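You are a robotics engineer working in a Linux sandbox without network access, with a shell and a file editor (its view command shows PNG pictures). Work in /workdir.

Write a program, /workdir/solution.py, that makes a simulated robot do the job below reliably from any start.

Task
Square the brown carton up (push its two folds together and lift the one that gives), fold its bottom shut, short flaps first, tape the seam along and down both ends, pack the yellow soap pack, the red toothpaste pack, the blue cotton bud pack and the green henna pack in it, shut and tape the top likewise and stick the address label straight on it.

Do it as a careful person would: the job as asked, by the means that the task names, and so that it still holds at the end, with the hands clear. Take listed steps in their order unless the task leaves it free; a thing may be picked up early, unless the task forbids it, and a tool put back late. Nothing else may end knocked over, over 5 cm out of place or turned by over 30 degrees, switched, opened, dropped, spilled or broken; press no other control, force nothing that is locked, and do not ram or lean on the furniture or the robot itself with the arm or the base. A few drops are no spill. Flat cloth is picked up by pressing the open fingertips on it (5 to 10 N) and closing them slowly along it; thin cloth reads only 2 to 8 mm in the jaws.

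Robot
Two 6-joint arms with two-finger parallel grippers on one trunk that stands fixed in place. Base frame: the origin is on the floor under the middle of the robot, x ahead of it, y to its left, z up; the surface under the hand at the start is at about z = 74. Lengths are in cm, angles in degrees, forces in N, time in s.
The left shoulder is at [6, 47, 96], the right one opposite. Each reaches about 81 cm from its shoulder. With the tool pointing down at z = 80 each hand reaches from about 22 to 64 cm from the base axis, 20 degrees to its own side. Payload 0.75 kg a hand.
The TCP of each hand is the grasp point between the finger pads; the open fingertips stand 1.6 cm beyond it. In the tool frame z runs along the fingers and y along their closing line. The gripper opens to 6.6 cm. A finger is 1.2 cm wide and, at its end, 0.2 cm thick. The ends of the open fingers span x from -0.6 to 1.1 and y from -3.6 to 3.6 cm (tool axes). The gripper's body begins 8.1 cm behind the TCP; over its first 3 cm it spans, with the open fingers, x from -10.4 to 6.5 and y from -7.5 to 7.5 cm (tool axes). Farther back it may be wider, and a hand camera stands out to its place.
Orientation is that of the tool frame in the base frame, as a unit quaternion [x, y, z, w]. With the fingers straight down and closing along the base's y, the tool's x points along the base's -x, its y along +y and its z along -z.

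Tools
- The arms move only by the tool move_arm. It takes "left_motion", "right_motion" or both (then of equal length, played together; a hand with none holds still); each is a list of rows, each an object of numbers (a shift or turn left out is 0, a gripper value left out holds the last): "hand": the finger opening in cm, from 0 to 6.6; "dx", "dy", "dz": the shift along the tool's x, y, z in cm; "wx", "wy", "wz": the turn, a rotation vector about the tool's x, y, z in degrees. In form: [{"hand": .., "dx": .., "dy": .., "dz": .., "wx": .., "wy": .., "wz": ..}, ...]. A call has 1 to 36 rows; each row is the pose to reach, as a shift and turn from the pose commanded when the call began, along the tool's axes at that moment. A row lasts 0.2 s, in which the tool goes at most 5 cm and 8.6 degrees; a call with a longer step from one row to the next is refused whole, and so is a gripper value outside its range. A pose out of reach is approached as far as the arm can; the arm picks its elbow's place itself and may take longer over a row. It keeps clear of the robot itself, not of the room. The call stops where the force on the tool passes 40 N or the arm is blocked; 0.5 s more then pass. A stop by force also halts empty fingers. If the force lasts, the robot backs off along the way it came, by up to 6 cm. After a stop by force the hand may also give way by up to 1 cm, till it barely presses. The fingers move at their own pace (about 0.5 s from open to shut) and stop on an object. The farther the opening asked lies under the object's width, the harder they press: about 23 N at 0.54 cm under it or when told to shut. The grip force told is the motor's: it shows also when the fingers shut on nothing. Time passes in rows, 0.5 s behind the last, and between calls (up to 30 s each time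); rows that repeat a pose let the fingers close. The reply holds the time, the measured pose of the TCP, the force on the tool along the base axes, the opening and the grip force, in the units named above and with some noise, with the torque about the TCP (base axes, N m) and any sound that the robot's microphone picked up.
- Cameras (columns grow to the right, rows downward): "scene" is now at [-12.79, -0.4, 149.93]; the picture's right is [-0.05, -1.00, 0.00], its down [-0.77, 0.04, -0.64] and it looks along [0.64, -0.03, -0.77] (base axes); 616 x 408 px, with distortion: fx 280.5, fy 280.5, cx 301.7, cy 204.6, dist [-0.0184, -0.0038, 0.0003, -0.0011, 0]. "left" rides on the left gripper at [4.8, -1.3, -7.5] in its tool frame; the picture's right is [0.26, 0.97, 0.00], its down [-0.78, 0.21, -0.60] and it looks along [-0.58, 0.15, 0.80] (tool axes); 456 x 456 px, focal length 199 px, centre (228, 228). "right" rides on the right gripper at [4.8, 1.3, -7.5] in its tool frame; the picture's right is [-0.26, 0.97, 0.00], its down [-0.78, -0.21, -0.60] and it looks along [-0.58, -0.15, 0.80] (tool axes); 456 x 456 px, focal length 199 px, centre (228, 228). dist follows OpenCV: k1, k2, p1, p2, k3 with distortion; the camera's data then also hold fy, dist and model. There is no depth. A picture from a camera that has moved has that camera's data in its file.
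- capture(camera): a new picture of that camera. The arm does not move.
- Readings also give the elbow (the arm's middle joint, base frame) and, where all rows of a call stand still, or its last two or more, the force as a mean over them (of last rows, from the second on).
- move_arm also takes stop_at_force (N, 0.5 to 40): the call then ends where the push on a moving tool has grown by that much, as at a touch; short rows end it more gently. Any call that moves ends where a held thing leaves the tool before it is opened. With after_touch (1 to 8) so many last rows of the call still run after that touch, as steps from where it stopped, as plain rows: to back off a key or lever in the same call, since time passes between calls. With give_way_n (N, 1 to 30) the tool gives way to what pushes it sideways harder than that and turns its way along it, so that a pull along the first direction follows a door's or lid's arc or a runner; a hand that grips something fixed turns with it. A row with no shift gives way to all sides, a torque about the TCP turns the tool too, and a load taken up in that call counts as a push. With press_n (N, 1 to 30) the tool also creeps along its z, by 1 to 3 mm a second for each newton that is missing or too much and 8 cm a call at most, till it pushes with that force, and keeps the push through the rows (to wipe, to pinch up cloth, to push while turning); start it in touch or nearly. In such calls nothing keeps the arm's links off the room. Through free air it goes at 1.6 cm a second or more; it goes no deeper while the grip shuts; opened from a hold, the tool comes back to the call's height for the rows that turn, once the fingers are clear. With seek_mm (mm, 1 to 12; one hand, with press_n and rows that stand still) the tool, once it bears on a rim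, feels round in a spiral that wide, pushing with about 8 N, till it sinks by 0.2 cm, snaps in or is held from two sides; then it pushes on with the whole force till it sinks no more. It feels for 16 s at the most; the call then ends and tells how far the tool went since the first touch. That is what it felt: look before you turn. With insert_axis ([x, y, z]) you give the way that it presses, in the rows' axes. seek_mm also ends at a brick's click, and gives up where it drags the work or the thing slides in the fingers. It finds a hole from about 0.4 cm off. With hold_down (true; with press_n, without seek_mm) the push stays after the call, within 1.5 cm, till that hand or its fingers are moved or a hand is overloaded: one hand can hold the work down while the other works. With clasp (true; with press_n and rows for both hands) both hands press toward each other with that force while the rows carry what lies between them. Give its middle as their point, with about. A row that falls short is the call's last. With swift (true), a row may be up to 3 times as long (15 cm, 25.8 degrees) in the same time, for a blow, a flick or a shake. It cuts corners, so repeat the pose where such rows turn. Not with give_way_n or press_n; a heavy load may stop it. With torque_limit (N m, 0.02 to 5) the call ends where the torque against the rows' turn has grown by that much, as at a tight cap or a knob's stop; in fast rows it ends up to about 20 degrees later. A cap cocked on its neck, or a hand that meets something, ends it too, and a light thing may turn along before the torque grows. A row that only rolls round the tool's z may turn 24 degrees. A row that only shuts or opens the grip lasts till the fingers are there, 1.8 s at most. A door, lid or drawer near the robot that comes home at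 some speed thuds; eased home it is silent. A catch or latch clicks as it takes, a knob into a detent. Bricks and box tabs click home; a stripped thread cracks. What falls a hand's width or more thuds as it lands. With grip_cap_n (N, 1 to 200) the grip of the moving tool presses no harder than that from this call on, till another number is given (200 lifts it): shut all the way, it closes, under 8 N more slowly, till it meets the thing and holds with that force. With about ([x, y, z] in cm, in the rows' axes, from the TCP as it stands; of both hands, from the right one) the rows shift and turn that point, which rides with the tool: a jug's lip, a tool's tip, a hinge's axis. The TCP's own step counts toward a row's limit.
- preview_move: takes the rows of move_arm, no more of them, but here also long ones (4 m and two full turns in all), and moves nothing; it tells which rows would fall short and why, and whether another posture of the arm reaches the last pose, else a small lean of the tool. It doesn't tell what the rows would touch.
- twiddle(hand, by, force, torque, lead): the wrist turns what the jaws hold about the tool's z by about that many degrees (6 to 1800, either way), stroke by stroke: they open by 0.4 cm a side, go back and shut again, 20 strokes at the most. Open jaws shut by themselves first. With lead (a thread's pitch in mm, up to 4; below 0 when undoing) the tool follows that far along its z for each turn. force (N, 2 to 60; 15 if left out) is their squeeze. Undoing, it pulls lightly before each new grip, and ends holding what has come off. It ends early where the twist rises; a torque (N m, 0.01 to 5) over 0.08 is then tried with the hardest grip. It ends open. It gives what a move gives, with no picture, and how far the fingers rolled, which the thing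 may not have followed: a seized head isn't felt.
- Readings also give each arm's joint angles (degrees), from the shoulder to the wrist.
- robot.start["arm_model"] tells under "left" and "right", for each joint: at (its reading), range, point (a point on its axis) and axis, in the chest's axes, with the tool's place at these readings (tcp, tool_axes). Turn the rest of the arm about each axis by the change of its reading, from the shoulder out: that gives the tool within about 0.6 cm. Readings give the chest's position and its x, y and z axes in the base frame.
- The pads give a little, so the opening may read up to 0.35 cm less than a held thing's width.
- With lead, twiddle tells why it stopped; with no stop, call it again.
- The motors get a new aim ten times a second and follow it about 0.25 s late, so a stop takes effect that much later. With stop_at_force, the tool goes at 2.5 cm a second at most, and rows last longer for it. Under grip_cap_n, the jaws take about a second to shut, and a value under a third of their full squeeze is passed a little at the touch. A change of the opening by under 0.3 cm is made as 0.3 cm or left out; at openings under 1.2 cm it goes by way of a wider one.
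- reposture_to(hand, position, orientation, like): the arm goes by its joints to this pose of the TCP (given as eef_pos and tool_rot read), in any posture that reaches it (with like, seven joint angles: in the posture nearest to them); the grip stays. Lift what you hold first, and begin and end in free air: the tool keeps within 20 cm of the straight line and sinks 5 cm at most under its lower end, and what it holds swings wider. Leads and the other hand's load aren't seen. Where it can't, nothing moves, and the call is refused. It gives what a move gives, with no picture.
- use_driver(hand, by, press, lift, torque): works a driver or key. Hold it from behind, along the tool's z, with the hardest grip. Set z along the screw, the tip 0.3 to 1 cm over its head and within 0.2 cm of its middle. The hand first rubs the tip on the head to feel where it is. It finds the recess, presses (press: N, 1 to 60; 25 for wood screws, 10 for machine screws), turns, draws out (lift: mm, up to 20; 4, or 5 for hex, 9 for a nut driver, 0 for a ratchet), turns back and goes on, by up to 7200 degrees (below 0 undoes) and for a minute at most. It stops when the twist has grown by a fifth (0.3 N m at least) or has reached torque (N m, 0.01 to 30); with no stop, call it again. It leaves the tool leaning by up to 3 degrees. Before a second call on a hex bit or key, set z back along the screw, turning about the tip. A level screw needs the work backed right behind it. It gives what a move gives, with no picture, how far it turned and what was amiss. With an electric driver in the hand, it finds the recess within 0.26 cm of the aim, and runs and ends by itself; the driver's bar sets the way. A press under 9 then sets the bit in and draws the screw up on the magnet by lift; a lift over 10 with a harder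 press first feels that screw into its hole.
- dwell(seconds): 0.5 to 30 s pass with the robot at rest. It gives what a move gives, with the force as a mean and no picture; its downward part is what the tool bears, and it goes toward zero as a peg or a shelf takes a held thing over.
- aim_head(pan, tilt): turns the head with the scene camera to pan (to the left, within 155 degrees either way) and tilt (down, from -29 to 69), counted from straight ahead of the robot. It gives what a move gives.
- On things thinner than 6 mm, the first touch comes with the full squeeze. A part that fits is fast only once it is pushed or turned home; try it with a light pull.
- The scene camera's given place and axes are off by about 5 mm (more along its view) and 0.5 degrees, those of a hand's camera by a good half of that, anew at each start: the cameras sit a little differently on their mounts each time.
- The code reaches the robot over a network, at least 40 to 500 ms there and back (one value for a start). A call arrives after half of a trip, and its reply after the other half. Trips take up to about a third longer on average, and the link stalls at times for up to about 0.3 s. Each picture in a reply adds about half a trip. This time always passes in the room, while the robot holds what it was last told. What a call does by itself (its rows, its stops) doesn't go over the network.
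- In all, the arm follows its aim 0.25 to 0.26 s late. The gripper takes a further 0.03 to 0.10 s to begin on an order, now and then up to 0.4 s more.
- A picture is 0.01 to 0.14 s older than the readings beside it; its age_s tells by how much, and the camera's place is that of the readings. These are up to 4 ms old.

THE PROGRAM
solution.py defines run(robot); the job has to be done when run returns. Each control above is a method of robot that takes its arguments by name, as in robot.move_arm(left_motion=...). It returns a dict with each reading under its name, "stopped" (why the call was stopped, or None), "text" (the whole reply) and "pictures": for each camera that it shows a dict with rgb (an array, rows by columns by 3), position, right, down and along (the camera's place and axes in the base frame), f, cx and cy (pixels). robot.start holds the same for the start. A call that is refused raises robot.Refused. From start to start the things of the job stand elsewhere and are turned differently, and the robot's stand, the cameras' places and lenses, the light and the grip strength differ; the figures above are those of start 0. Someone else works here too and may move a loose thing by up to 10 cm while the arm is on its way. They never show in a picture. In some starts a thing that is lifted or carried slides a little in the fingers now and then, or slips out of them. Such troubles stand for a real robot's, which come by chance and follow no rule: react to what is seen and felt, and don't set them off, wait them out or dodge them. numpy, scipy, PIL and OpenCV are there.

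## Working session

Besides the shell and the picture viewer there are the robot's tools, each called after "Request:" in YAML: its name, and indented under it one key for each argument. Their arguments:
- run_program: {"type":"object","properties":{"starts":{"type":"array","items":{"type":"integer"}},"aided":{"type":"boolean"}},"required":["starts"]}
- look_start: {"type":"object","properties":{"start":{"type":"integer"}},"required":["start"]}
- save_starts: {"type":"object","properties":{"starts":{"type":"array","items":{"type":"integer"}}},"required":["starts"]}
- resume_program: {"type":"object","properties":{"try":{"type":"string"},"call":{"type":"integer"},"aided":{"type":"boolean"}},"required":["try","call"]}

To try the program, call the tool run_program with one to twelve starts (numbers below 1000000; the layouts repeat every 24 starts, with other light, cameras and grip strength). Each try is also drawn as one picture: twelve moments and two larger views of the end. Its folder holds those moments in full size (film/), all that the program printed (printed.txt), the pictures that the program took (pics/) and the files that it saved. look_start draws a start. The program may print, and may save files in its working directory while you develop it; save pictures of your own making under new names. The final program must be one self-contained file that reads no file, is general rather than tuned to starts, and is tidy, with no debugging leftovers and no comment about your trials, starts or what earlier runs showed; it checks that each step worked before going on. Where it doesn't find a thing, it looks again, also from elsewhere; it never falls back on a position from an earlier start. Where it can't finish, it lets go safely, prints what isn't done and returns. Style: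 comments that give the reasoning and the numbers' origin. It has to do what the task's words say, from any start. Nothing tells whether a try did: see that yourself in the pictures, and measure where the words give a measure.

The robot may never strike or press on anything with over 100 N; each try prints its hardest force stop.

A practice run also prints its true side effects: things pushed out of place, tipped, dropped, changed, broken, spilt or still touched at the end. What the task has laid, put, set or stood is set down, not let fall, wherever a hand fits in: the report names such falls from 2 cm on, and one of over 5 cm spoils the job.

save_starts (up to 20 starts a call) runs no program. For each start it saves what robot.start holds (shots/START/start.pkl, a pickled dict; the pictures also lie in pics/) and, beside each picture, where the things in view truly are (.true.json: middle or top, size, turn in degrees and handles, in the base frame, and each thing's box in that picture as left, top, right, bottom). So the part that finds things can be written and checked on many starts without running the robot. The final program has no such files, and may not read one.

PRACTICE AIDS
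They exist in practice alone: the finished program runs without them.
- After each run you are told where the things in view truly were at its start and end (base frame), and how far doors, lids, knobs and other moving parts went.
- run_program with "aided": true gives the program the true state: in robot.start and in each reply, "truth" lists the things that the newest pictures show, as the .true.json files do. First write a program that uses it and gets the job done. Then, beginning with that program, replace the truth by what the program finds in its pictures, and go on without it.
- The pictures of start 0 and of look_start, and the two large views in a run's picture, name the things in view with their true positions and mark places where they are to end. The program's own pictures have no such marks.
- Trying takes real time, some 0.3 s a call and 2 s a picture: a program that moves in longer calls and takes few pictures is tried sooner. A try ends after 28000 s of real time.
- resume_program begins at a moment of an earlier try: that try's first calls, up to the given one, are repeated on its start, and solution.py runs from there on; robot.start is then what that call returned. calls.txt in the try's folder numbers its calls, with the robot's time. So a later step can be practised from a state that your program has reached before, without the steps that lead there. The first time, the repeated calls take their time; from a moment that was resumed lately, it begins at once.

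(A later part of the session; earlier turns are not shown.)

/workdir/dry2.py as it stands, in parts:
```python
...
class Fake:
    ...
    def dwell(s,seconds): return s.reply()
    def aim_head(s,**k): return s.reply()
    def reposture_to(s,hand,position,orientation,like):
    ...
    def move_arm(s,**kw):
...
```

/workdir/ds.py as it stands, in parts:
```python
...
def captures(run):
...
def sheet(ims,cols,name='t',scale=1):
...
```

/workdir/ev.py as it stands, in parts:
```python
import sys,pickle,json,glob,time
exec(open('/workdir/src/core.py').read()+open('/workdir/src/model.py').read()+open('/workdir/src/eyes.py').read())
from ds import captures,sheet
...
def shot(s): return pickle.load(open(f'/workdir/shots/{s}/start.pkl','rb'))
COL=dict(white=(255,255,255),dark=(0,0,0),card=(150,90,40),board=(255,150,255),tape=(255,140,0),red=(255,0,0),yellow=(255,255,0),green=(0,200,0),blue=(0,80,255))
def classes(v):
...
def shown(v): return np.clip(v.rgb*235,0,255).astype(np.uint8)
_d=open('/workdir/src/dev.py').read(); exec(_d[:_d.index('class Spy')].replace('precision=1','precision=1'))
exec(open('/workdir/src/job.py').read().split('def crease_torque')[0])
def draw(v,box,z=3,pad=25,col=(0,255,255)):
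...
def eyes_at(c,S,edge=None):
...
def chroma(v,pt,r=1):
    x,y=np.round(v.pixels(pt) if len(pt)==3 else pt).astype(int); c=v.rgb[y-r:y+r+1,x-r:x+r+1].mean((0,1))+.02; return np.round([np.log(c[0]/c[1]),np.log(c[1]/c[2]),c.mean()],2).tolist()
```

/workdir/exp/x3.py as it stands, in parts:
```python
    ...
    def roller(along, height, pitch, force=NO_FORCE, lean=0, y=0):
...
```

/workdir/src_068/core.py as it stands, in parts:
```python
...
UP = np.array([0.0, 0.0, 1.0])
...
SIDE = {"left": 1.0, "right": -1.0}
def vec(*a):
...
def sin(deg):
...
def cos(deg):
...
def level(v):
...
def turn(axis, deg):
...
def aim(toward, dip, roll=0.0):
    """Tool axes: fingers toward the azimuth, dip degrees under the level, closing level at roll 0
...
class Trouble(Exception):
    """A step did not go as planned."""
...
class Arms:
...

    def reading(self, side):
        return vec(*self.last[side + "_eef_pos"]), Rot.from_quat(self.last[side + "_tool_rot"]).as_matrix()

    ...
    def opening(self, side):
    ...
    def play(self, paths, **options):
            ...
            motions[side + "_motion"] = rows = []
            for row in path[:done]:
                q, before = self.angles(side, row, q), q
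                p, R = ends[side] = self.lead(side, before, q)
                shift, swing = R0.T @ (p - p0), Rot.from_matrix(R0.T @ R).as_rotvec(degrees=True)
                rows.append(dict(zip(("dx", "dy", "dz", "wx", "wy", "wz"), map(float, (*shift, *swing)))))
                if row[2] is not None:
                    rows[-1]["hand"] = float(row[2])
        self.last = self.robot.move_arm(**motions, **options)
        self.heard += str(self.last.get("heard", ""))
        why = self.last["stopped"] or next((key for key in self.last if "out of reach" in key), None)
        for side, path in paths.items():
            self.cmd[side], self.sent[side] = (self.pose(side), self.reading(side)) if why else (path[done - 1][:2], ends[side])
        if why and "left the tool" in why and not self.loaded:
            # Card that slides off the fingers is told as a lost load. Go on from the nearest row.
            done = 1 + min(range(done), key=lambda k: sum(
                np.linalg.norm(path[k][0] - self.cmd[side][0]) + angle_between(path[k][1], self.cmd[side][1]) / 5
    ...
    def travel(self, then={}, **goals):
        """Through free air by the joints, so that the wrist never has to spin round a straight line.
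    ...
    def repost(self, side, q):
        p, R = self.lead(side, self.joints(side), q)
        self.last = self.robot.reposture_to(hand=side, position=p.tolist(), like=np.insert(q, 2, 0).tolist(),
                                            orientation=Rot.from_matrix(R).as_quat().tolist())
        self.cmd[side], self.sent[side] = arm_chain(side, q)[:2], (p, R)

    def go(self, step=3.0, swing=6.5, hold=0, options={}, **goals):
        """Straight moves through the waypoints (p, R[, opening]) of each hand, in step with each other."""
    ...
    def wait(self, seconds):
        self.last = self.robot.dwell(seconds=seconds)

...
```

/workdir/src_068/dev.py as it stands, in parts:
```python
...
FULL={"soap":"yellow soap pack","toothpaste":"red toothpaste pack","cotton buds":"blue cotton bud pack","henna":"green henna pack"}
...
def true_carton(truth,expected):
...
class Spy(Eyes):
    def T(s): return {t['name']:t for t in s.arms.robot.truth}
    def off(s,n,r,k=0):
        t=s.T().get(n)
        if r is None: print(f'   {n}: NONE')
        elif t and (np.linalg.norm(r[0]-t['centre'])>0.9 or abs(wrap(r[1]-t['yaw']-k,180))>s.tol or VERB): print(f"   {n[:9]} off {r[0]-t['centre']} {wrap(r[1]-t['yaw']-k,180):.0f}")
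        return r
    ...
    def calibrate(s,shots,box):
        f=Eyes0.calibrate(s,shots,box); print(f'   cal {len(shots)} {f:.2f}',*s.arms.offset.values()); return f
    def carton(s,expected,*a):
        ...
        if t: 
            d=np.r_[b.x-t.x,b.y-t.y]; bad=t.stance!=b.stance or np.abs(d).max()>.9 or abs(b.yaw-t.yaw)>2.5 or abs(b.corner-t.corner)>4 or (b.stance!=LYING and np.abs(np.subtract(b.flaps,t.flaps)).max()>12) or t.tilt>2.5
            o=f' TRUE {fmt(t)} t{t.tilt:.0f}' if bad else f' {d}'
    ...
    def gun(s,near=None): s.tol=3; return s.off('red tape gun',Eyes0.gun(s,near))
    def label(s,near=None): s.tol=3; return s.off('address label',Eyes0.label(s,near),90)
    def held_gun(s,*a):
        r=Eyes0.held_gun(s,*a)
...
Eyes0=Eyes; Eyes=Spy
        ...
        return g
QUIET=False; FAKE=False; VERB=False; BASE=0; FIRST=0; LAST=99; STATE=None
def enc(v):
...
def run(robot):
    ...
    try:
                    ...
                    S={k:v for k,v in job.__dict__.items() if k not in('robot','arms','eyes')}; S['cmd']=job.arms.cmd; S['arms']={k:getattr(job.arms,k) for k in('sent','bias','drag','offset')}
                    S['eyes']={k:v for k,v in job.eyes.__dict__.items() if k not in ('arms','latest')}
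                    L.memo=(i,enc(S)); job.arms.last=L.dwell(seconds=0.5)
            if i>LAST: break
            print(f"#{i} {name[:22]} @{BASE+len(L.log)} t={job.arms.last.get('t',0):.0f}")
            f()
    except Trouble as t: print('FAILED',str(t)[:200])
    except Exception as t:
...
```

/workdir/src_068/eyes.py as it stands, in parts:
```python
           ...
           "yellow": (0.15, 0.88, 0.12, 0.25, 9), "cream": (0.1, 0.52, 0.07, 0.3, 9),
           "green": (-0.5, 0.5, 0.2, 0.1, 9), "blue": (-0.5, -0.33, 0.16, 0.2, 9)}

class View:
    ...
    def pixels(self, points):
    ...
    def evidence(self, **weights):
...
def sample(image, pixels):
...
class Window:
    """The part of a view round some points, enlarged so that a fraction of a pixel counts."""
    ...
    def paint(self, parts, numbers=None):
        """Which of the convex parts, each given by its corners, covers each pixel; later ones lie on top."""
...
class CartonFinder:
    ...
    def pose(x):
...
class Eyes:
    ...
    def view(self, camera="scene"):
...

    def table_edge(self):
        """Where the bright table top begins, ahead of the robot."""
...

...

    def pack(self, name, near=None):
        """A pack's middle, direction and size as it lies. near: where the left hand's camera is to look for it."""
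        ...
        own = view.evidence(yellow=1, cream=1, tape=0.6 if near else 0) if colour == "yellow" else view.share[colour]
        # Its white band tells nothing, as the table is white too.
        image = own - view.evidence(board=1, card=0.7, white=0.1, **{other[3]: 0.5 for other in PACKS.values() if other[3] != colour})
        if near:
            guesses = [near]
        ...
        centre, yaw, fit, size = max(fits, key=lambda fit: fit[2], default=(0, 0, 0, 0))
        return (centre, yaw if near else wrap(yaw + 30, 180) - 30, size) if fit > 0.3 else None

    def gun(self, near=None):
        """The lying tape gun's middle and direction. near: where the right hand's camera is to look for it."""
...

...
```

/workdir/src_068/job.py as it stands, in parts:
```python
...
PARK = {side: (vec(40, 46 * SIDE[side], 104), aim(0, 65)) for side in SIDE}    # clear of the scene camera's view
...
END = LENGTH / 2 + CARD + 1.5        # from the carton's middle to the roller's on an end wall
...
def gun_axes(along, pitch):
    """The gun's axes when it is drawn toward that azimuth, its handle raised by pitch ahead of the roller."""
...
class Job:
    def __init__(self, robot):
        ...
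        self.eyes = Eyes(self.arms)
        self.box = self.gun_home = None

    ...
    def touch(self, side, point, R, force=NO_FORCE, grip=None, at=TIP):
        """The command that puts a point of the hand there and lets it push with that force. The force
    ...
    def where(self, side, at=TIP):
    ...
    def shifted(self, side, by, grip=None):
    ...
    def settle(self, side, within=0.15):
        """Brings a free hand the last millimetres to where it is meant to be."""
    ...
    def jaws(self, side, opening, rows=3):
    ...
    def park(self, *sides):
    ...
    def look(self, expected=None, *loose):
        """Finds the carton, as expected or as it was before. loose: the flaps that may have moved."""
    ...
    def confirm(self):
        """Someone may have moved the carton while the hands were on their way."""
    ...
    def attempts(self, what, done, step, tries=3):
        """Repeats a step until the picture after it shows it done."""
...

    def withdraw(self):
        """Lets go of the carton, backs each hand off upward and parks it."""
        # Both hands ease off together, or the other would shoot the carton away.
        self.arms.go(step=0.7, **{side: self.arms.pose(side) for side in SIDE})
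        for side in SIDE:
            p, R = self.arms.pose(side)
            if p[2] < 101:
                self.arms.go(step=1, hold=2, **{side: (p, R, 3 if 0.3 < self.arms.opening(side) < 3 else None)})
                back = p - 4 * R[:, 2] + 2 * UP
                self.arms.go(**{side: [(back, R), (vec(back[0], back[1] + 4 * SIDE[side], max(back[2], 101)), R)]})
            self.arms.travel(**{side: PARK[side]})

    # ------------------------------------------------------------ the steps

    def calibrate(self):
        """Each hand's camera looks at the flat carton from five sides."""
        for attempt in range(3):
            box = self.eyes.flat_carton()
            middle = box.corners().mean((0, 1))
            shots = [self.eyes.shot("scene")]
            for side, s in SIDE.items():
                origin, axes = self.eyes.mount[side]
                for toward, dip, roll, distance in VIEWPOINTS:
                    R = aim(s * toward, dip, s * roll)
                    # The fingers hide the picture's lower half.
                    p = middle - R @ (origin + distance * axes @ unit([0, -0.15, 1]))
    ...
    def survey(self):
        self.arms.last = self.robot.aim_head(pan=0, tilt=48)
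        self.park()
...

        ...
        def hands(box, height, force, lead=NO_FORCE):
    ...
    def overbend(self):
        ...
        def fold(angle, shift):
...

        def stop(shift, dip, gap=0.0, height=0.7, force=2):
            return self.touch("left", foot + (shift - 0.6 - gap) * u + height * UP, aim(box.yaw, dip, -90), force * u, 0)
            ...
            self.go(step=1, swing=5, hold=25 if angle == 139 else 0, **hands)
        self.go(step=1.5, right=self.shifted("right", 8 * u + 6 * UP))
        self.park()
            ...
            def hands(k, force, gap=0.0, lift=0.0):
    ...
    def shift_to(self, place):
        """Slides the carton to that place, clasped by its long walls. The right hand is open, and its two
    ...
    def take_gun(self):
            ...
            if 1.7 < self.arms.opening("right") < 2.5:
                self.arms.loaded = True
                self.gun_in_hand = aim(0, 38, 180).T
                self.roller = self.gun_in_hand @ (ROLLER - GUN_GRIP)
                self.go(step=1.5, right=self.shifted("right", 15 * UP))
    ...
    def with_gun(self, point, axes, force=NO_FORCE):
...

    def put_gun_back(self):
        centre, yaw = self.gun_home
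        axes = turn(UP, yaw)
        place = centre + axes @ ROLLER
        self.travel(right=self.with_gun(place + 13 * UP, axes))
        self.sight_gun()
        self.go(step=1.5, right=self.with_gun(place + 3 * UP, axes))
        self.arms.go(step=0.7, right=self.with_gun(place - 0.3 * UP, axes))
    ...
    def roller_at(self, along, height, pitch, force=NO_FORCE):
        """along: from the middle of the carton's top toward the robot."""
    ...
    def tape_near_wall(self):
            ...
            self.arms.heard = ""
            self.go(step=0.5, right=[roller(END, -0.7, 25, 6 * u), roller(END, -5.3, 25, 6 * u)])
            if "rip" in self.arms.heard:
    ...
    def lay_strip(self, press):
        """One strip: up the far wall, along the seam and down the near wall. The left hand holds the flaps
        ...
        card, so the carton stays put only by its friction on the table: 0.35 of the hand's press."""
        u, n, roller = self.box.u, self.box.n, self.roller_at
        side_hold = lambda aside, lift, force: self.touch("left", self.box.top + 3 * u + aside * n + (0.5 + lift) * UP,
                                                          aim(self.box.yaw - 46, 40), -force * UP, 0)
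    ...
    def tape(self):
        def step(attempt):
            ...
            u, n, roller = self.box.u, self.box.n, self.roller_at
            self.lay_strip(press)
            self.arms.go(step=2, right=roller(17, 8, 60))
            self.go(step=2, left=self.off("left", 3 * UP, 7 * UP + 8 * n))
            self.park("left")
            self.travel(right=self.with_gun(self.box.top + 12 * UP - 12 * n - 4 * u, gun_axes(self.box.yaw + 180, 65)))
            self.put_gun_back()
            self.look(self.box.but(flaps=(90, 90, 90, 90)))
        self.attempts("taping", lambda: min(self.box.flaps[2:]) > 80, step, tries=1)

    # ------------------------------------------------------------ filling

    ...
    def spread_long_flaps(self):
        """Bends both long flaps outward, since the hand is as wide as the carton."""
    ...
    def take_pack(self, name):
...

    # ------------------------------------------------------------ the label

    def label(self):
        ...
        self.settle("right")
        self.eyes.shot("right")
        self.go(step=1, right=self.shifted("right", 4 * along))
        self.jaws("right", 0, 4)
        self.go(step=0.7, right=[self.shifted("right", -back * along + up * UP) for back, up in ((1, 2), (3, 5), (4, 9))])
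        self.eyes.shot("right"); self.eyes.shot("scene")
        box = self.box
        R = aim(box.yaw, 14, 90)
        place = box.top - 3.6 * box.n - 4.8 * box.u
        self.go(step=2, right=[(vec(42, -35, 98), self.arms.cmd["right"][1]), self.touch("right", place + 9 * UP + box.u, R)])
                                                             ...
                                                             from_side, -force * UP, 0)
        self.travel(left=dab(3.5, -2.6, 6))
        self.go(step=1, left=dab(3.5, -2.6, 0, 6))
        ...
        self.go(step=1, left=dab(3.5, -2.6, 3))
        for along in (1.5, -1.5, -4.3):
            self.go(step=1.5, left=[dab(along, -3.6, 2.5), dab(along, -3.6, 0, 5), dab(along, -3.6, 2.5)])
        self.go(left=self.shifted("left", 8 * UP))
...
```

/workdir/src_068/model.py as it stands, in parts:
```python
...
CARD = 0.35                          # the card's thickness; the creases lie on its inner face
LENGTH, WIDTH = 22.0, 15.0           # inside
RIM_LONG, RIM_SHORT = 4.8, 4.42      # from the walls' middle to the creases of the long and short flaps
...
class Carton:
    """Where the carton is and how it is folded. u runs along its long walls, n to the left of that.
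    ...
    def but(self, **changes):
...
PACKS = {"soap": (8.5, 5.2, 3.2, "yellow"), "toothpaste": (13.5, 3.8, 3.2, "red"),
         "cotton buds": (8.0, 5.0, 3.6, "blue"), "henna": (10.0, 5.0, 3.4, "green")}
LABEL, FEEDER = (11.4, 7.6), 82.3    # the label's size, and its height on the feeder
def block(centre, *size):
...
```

View /workdir/v/t.png

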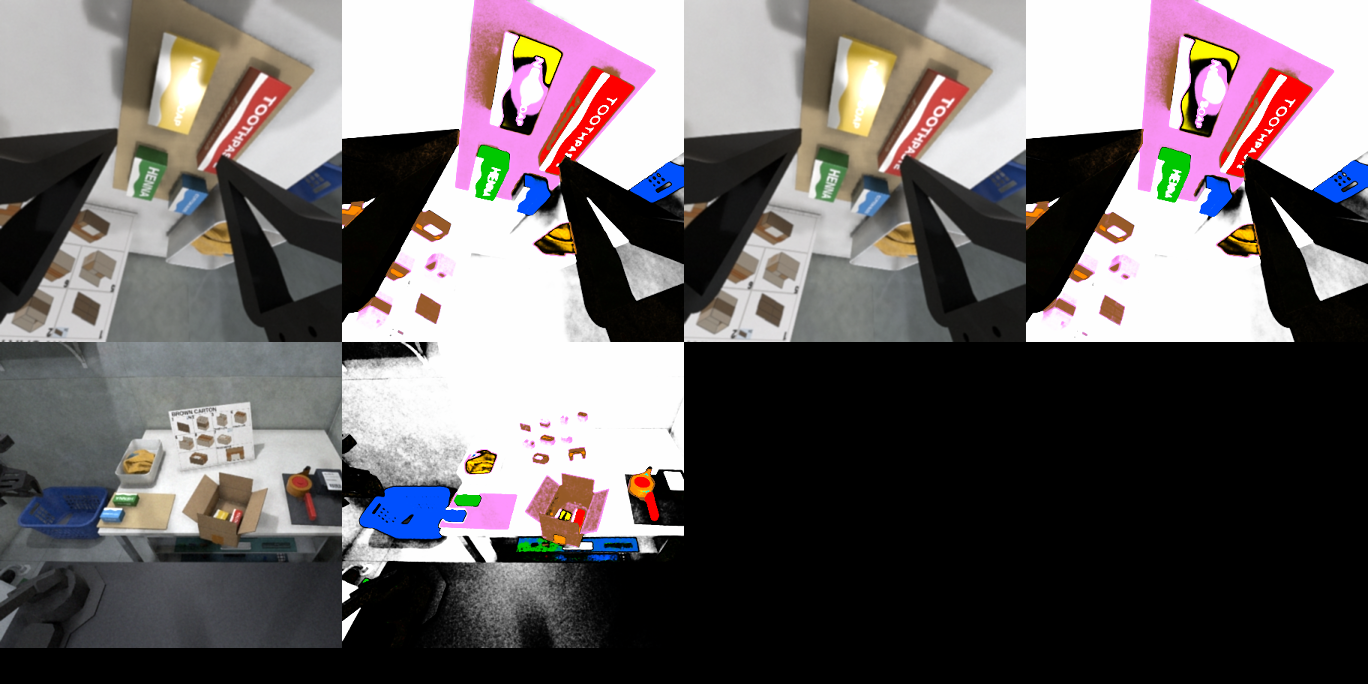

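```bash
cd /workdir; python3 - <<'E'
s=open('src/eyes.py').read()
def sub(a,b):
    global s
    assert s.count(a)==1,(s.count(a),a)
    s=s.replace(a,b)
sub('''"blue": (-0.5, -0.33, 0.16, 0.2, 9)}''','''"blue": (-0.45, -0.3, 0.16, 0.36, 9), "navy": (-0.35, -0.55, 0.14, 0, 0.38)}''')
sub('''        # Its white band tells nothing, as the table is white too.
        image = own - view.evidence(board=1, card=0.7, white=0.1, **{other[3]: 0.5 for other in PACKS.values() if other[3] != colour})
''','''        # Its white band and the glare on its gloss tell nothing, as the table is white too.
        others = {other[3]: 0.5 for other in PACKS.values() if other[3] != colour}
        image = own - view.evidence(board=1, card=0.7, white=0.05, **others) * (view.bright < 0.85)
''')
sub("if fit > 0.3 else None\n\n    def gun","if fit > 0.2 else None\n\n    def gun")
open('src/eyes.py','w').write(s)
s=open('ev.py').read().replace("blue=(0,80,255))","blue=(0,80,255),navy=(0,0,120),cream=(255,255,150))").replace("np.round([np.log(c[0]/c[1]),np.log(c[1]/c[2]),c.mean()],2).tolist()","[round(float(k),2) for k in (np.log(c[0]/c[1]),np.log(c[1]/c[2]),c.mean())]")
open('ev.py','w').write(s)
E
cat > exp/v9.py <<'E'
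exec(open('/workdir/ev.py').read())
# close and scene looks at packs in logged runs
_lay=lay
def lay(*a,**k):
    global FIT; r=_lay(*a,**k); FIT=max(FIT,r[2]); return r
for r in sys.argv[1:]:
    S=int(r.split('_')[1]); o=r; CC=captures(r); edge=eyes_at(CC[14],S).table_edge() if CC[14]['cam']=='scene' else None
    for c in CC:
        if c['who']!='pack' or 'approach' not in c['stack']: continue
        E=eyes_at(c,S,edge); T={t['name']:t for t in c['truth']}; p=E.arms.pose('left')[0]
        if c['cam']=='left':
            n=min((n for n in PACKS if FULL[n] in T),key=lambda n:np.linalg.norm(level(p-T[FULL[n]]['centre']))); t=T[FULL[n]]; FIT=-9
            g=E.pack(n,(vec(*t['centre'])+(.7,-.7,0),t['yaw']+12,PACKS[n][:3])); o+=f" | {n[0]} {FIT:.2f}"+(f"{(g[0]-t['centre'])[:2]}{g[1]-t['yaw']:.0f}" if g else 'NONE')
    print(o)
E
python3 exp/v9.py 68_1 68_11 68_16; python3 exp/v5.py | cut -d'|' -f2-5 | head -20 | tr '\n' ';'
cat > exp/v7.py <<'E'
exec(open('/workdir/ev.py').read())
C=captures('68_1'); ims=[]
L=[c for c in C if c['n']>398]; print([(c['n'],c['cam'],c['who']) for c in L])
for c in L[1:]:
    im=shown(eyes_at(c,1).view(c['cam'])); ims.append(cv2.resize(im,(342,342)) if c['cam']!='scene' else cv2.resize(im[130:301,300:471],(342,342),interpolation=cv2.INTER_CUBIC))
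c=[c for c in C if c['n']<168 and c['cam']=='scene'][-1]; v=eyes_at(c,1).view(); ims+=[cv2.resize(m[130:301,280:451],(342,342),interpolation=cv2.INTER_CUBIC) for m in (shown(v),classes(v))]
c=[c for c in C if c['n']<383 and c['cam']=='scene'][-1]; v=eyes_at(c,1).view(); ims+=[cv2.resize(m[130:301,280:451],(342,342),interpolation=cv2.INTER_CUBIC) for m in (shown(v),classes(v))]
ims.append(cv2.resize(shown(eyes_at([c for c in C if c['cam']=='left'][-1],1).view('left')),(342,342)))
sheet(ims,4)
E
python3 exp/v7.py
```

```text
68_1 | s 0.48[0.6 0.4]0 | s 0.60[0.5 0.5]0 | t 0.54[0.5 0.5]1 | t 0.61[0.5 0.5]0 | c 0.63[0.4 0.6]1 | c 0.62[0.5 0.6]0 | h 0.57[0.5 0.5]1 | h 0.57[0.6 0.5]-0
68_11 | s 0.36[-0.6  0.3]0 | s 0.39[-0.6  0.3]0 | s 0.38[-0.6  0.3]-0 | s 0.37[-0.6  0.3]0
68_16 | s 0.63[-0.4 -0.4]0 | s 0.62[-0.3 -0.3]-1 | t 0.66[-0.3 -0.4]0 | t 0.59[-0.3 -0.4]1
[(399, 'scene', 'label'), (402, 'right', 'label'), (406, 'right', 'label'), (410, 'right', 'label'), (411, 'scene', 'label'), (413, 'right', 'label'), (414, 'scene', 'label'), (427, 'scene', 'carton')]
(1026, 1368, 3)Traceback (most recent call last):
  File "/workdir/exp/v5.py", line 9, in <module>
    o+=f' {E.fit:.2f}'; g=E.gun(); o+=f" | G {(turn(UP,-tt['yaw']-90)@(g[0]-tt['centre']))[:2]} {g[1]-tt['yaw']-90:.0f}" if g else ' | none'
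           ^^^^^
AttributeError: 'Eyes' object has no attribute 'fit'
```

View /workdir/v/t.png

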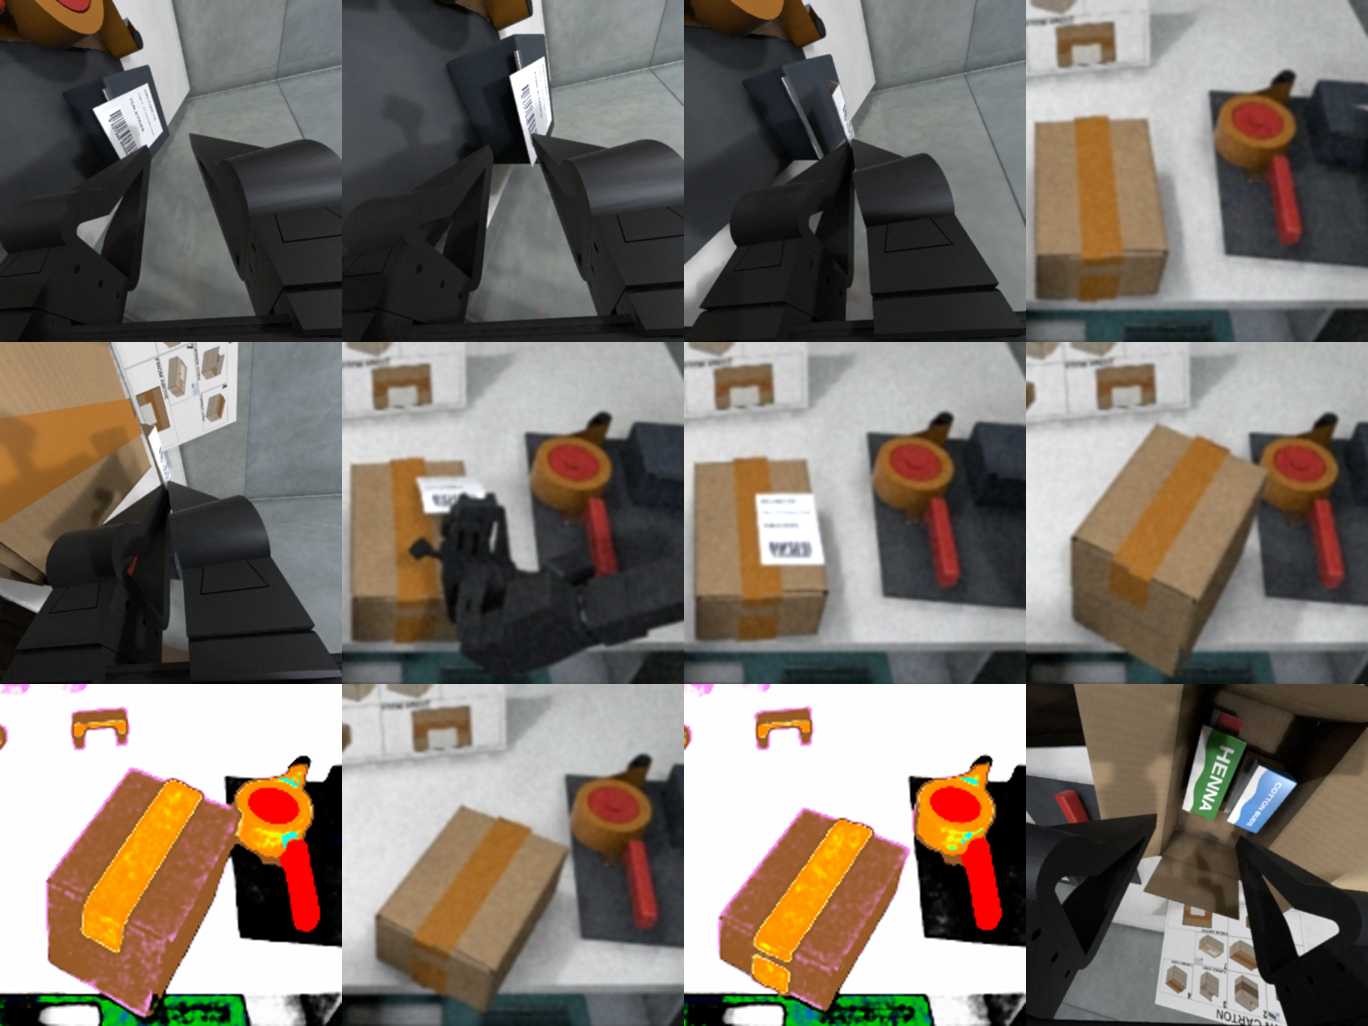

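```bash
cd /workdir; sed -i "s/o+=f' {E.fit:.2f}'; //; s/,E.fit)/)/" exp/v5.py; python3 - <<'E'
def sub(a,b):
    global s
    assert s.count(a)==1,(s.count(a),a)
    s=s.replace(a,b)
def between(a,b,new):
    global s
    i=s.index(a); j=s.index(b,i); s=s[:i]+new+s[j:]
s=open('src/core.py').read()
sub('''        self.last = self.robot.move_arm(**motions, **options)
''','''        self.call(self.robot.move_arm, **motions, **options)
''')
sub('''        self.last = self.robot.reposture_to(hand=side, position=p.tolist(), like=np.insert(q, 2, 0).tolist(),
                                            orientation=Rot.from_matrix(R).as_quat().tolist())
''','''        self.call(self.robot.reposture_to, hand=side, position=p.tolist(), like=np.insert(q, 2, 0).tolist(),
                  orientation=Rot.from_matrix(R).as_quat().tolist())
''')
sub('''        self.last = self.robot.dwell(seconds=seconds)''','''        self.call(self.robot.dwell, seconds=seconds)''')
sub('''    def reading(self, side):''','''    def call(self, control, **arguments):
        try:
            self.last = control(**arguments)
        except self.robot.Refused as refusal:
            raise Trouble(refusal) from None

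    def reading(self, side):''')
open('src/core.py','w').write(s)

s=open('src/eyes.py').read()
sub('''    def table_edge(self):''','''    def taped(self, box):
        """Whether the last look at the carton showed tape all along its seam and down its near wall."""
        seam = [box.top + along * box.u for along in np.arange(-10, 10.1)]
        wall = [box.top - (LENGTH / 2 + CARD) * box.u - down * UP for down in (1.5, 2, 2.5)]
        across = np.arange(-1, 1.1, 0.5)[:, None] * box.n
        return all(sample(self.latest.evidence(tape=1, yellow=1), self.latest.pixels(np.array(points)[:, None] + across)).mean() > 0.7
                   for points in (seam, wall))

    def table_edge(self):''')
sub('''    def gun(self, near=None):''','''    def packed(self, name, box, z):
        """Whether the left hand's camera sees the pack's colour inside the carton, at about the height z."""
        view = self.view("left")
        inside = np.mgrid[-LENGTH / 2:LENGTH / 2:0.25, -WIDTH / 2:WIDTH / 2:0.25].transpose(1, 2, 0) @ (box.u, box.n)
        return sample(view.share[PACKS[name][3]], view.pixels(vec(box.x, box.y, z) + inside)).sum() * 0.25 ** 2 > 3

    def gun(self, near=None):''')
s+='''
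    def label_on(self, box):
        """The label's middle and direction on the carton, in the last look at that."""
        view = self.latest
        paper = view.evidence(white=1, card=-1, tape=-1, board=-1)
        # Past the carton's edge, the table would pass for paper.
        top = Window(view, box.top, 9999, 1, paper).paint([box.top + block(0, LENGTH, WIDTH, 0) @ turn(UP, box.yaw).T])
        centre, yaw, fit = lay(view, [block(0, *LABEL, 0)], [paper * top], box.top - 3 * box.n, box.yaw)
        return (centre, yaw) if fit > 0.4 else None
'''
open('src/eyes.py','w').write(s)

s=open('src/job.py').read()
sub("self.arms.last = self.robot.aim_head(pan=0, tilt=48)","self.arms.call(self.robot.aim_head, pan=0, tilt=48)")
between('    def withdraw(self','    # ------------------------------------------------------------ the steps','''    def withdraw(self):
        """Lets go of the carton, puts back what a hand holds, and parks the hands."""
        gun, pack = self.gun_home and self.arms.opening("right") > 1.5, self.pack_home and self.arms.opening("left") > 2.5
        self.arms.loaded = bool(gun or pack)
        if gun:
            # The left hand keeps its hold on the carton until the tape has parted.
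            at = self.where("right", self.roller) - self.box.top
            out = math.copysign(2.5, at @ self.box.u) * self.box.u * (at[2] < 1)
            self.arms.go(step=1, right=self.off("right", out, out + max(9 - at[2], 0) * UP))
        # Both hands ease off together, or the other would shoot the carton away.
        self.arms.go(step=0.7, **{side: self.arms.pose(side) for side in SIDE})
        if pack:
            self.put_pack_back()
        for side in ["left"] if gun else SIDE:
            p, R = self.arms.pose(side)
            if p[2] < 101:
                self.arms.go(step=1, hold=2, **{side: (p, R, 3 if 0.3 < self.arms.opening(side) < 3 else None)})
                back = p - 4 * R[:, 2] + 2 * UP
                self.arms.go(**{side: [(back, R), (vec(back[0], back[1] + 4 * SIDE[side], max(back[2], 101)), R)]})
            self.arms.travel(**{side: PARK[side]})
        if gun:
            self.put_gun_back()
        self.pack_home = None

''')
sub("self.box = self.gun_home = None","self.box = self.gun_home = self.pack_home = None")
between('''        def stop(shift, dip, gap=0.0''','''        self.go(step=1.5, right=self.shifted("right", 8 * u + 6 * UP))''','''        def stop(shift, dip, gap=0.0, height=0.7, force=0):
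            return self.touch("left", foot + (shift - 0.6 - gap) * u + height * UP, aim(box.yaw, dip, -90), force * u, 0)

        def groove(angle, shift, dip, push, press):
            """With the jaws 4 cm open, the fold touches the upper finger and the wall the lower one's end.
            push turns the wall; press runs along it, and gives the carton its grip on the table."""
            wall, slope = cos(angle) * u + sin(angle) * UP, max(angle, dip)
            point = (fold(angle, shift) - 4 * cos(dip) / sin(slope) * (cos(slope) * u + sin(slope) * UP)
                     + 2 * cos(dip) * UP - (2 * sin(dip) + 0.5) * u)
            force = push * (cos(angle) * UP - sin(angle) * u) + (angle < 70) * UP - press * (wall if angle < 125 else UP)
            return self.touch("right", point, aim(box.yaw + 180, dip, 90), force, 4)

        R = aim(box.yaw + 180, 55, 90)
        dip = np.interp(box.corner, (45, 90), (61, 45))
        beside = lambda depth: self.touch("right", fold(box.corner, 0) + depth * R[:, 2], R, grip=6)
        self.travel(then=dict(left=[stop(0, dip), stop(room, 52), stop(room, 45)]), left=stop(0, dip, 2, 12), right=beside(-8))
        self.confirm()
        self.go(step=1.5, left=[stop(0, dip, 1.2, 0.8), stop(0, dip)], right=[beside(-2), beside(2.5)])
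        # The creases take about 5 N. The left hand stays until the wall leans on it, for the table's friction
        # holds the carton only from about 95 degrees on.
        for angle, share, left_dip, push, press in ((box.corner + 6, 0, dip, 2, 0), (45, 0.2, 61, 3, 0), (60, 0.5, 60, 4, 1),
                                                    (75, 0.8, 54, 4.5, 3), (90, 1, 45, 5, 8), (102, 1, 44, 5, 13)):
            if angle >= box.corner + 6:
                self.go(step=1, swing=5, left=stop(share * room, left_dip, force=push), right=groove(angle, share * room, 55, push, press))
        self.arms.wait(2)
        before = self.where("right")
        self.go(step=1, left=self.off("left", -2 * u + 0.5 * UP, -6 * u + 3 * UP, -12 * u + 16 * UP))
        if np.linalg.norm(self.where("right") - before) > 1.2:
            raise Trouble("the carton slid away")
        for angle, dip, push, press in ((110, 55, 4, 11), (122, 60, 3, 6), (139, 70, 2, 2), (115, 60, 1, 0), (90, 55, 0, 0)):
            self.go(step=1, swing=5, hold=25 * (angle > 135), right=groove(angle, room, dip, push, press))
''')
sub('''    def put_gun_back(self):
        centre, yaw = self.gun_home
''','''    def put_gun_back(self):
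        centre, yaw = self.gun_home
        if self.where("right", self.roller)[1] > centre[1] + 8:
            # Round by the carton's right, for the gun swings low on the direct way.
            box = self.box
            self.travel(right=self.with_gun(box.top + 12 * UP - 12 * box.n - 4 * box.u, gun_axes(box.yaw + 180, 65)))
''')
between('''            u, n, roller = self.box.u, self.box.n, self.roller_at
            self.lay_strip(press)''','''    # ------------------------------------------------------------ filling''','''            self.lay_strip(press)
            self.arms.go(step=2, right=self.roller_at(17, 8, 60))
            self.go(step=2, left=self.off("left", 3 * UP, 7 * UP + 8 * self.box.n))
            self.park("left")
            self.put_gun_back()
            self.look(self.box.but(flaps=(90, 90, 90, 90)))
        self.attempts("taping", lambda: self.eyes.taped(self.box), step)

''')
sub("roller(END, -5.3, 25, 6 * u)","roller(END, -6.3, 25, 6 * u)")
sub('''                self.arms.loaded = True
                self.go(left=self.shifted("left", 16.5 * UP))
''','''                self.arms.loaded, self.pack_home = True, self.arms.cmd["left"]
                self.go(left=self.shifted("left", 16.5 * UP))
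''')
between('    def pack(self','    # ------------------------------------------------------------ the label','''    def put_pack_back(self):
        p, R = self.pack_home
        self.go(left=[self.shifted("left", (96 - self.arms.cmd["left"][0][2]) * UP), (p + 17 * UP, R), (p + 3 * UP, R)])
        self.arms.go(step=1, left=(p, R))
        self.arms.loaded = False
        self.jaws("left", 6.6)
        self.go(left=(p + 12 * UP, R))

    def pack(self, name, aside, floor):
        """Two packs side by side and two on top of them, all lengthwise and toward the near end, so that
        the far flap can swing down past them."""
        def step(attempt):
            self.shift_to(self.pack_place)
            self.spread_long_flaps()
            _, yaw, (_, width, height) = self.take_pack(name)
            box = self.look()
            # The hand leans toward the carton's middle, so that the outer finger's knuckle clears the wall.
            R = turn(box.u, math.copysign(10, aside)) @ turn(UP, box.yaw - yaw) @ self.arms.cmd["left"][1]
            place = box.centre - 2.3 * box.u + aside * box.n + (floor + height - 0.5 - RIM_SHORT) * UP
            above = lambda z: (place - (z - place[2]) * vec(*(R[:2, 2] * 0.3), -1), R)
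            self.go(left=above(94))
            self.confirm()
            self.go(step=1.5, left=above(88))
            self.settle("left")
            self.go(step=1, left=(place, R))
            self.arms.loaded, self.pack_home = False, None
            self.jaws("left", width + 0.8)
            self.go(step=2, left=above(95))
            if self.eyes.packed(name, box, place[2]):
                packed.append(name)
            self.go(left=self.shifted("left", vec(0, 22, 3)))
            self.park("left")
        packed = []
        self.attempts(f"packing the {name}", lambda: name in packed, step)

    def fill(self):
        for name, aside, floor in zip(PACKS, (2.7, -3.0, 2.9, -3.0), (0.1, 0.1, 3.3, 3.3)):
            self.pack(name, aside, floor)
        self.look()

''')
sub("place = box.top - 3.6 * box.n - 4.8 * box.u","place = box.top - 3.1 * box.n - 3.6 * box.u")
sub("self.travel(left=dab(3.5, -2.6, 6))","self.travel(left=dab(4.5, -2.3, 6))")
s=s.replace("dab(3.5, -2.6,","dab(4.5, -2.3,").replace("for along in (1.5, -1.5, -4.3):","for along in (2, -1, -4):").replace("dab(along, -3.6,","dab(along, -3.2,")
s=s.replace('        self.eyes.shot("right"); self.eyes.shot("scene")\n','',1).replace('        self.eyes.shot("right")\n','')
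sub('''        self.park("left")
        self.look()

    def steps''','''        self.park("left")
        stuck = self.eyes.label_on(self.look())
        if not stuck or abs(stuck[1] - self.box.yaw) > 6:
            raise Trouble("the label is not straight on the carton")

    def steps''')
open('src/job.py','w').write(s)
s=open('src/dev.py').read()
sub("if k not in ('arms','latest')}","if k not in ('arms','latest')}")
sub("            if i>LAST: break\n","            if i>LAST: break\n            if STATE and i==FIRST: job.look()\n")
sub("print(f\"#{i} {name[:22]} @{BASE+len(L.log)} t={job.arms.last.get('t',0):.0f}\")","print(f\"#{i}@{BASE+len(L.log)}\",end=' ')")
sub("QUIET=False;","QUIET=True;")
sub("np.abs(np.subtract(b.flaps,t.flaps)).max()>12)","np.abs(np.minimum(b.flaps,92)-np.minimum(t.flaps,92)).max()>12)")
sub("np.abs(d).max()>.9","np.abs(d).max()>1.2")
sub("np.linalg.norm(r[0]-t['centre'])>0.9","np.linalg.norm(r[0]-t['centre'])>1.6")
sub("print(f'   cal {len(shots)} {f:.2f}',*s.arms.offset.values())","print(f'cal {f:.2f}',end=' ')")
sub("    def held_gun(s,*a):","    def label_on(s,box):\n        r=Eyes0.label_on(s,box); print('label',r and (np.round([(r[0]-box.top)@box.u,(r[0]-box.top)@box.n,r[1]-box.yaw],1))); return r\n    def held_gun(s,*a):")
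sub("    except Trouble as t: print('FAILED',str(t)[:200])","        print('DONE')\n    except Trouble as t: print('FAILED',str(t)[:200])")
open('src/dev.py','w').write(s)
s=open('dry2.py').read()
sub("    def label(s,near=None)","    def taped(s,b): return min(b.flaps)>85\n    def label_on(s,b): return b.top,b.yaw\n    def label(s,near=None)")
open('dry2.py','w').write(s)
E
./mk.sh see; python3 dry2.py 11 | grep -v repost | grep -v "handle=" | cut -c1-90 | tail -32
cat > exp/v7.py <<'E'
exec(open('/workdir/ev.py').read())
for r in ('68_1','68_11','68_16'):
  S=int(r[3:]); o=r
  for c in captures(r):
    if c['who']=='carton' and c['n']>100:
        E=eyes_at(c,S); E.latest=E.view(); b=true_carton(c['truth'],Carton(*c['expected'])); o+=f" {c['n']}:{int(E.taped(b))}"
        if c['n']>390: o+=str(E.label_on(b))
    if c['who']=='step' or c['who']=='pack' and c['cam']=='left' and 'approach' not in c['stack']:
        E=eyes_at(c,S); o+=f" P{[int(E.packed(n,b,79)) for n in PACKS]}"
  print(o)
E
python3 exp/v7.py
```

```text
#3@76 #4@84    call:-714 HANDS 2.4
   call:-714 HANDS 3.4
   call:-714 HANDS 1.5
   call:-714 HANDS 1.6
   call:-714 HANDS 3.5
   call:-714 r table=-0.1
   call:-714T HANDS 3.5
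   call:-714 l sp1.8
   call:-714 l sp1.5
   call:-714 l sp1.9
   call:-714 l sp1.6
   call:-714T r CARTON=2.3
   call:-714T l CARTON=1.9
   call:-714 HANDS 2.1
   call:-714 HANDS 2.2
   call:-714 HANDS 3.6
   call:-714 r table=-0.1
   call:-714 r jmp21
DONE
time 898.8000000000001
68_1 101:0 113:0 122:0 167:1 183:0 196:0 209:0 P[1, 0, 0, 0] 232:0 P[1, 1, 0, 0] 255:0 P[0, 1, 1, 0] 277:0 P[0, 1, 1, 1] 289:0 305:0 332:0 382:0 397:0None 427:0(array([ 40.9, -12.1,  84.2]), np.float64(0.3464875725463299))
68_11 106:0 121:0 135:0 144:0 189:1 205:0 218:0
68_16 104:0 119:0 133:0 142:0 189:1 205:0 217:0 230:0 P[1, 1, 0, 0] 251:0 P[1, 1, 0, 0]
```

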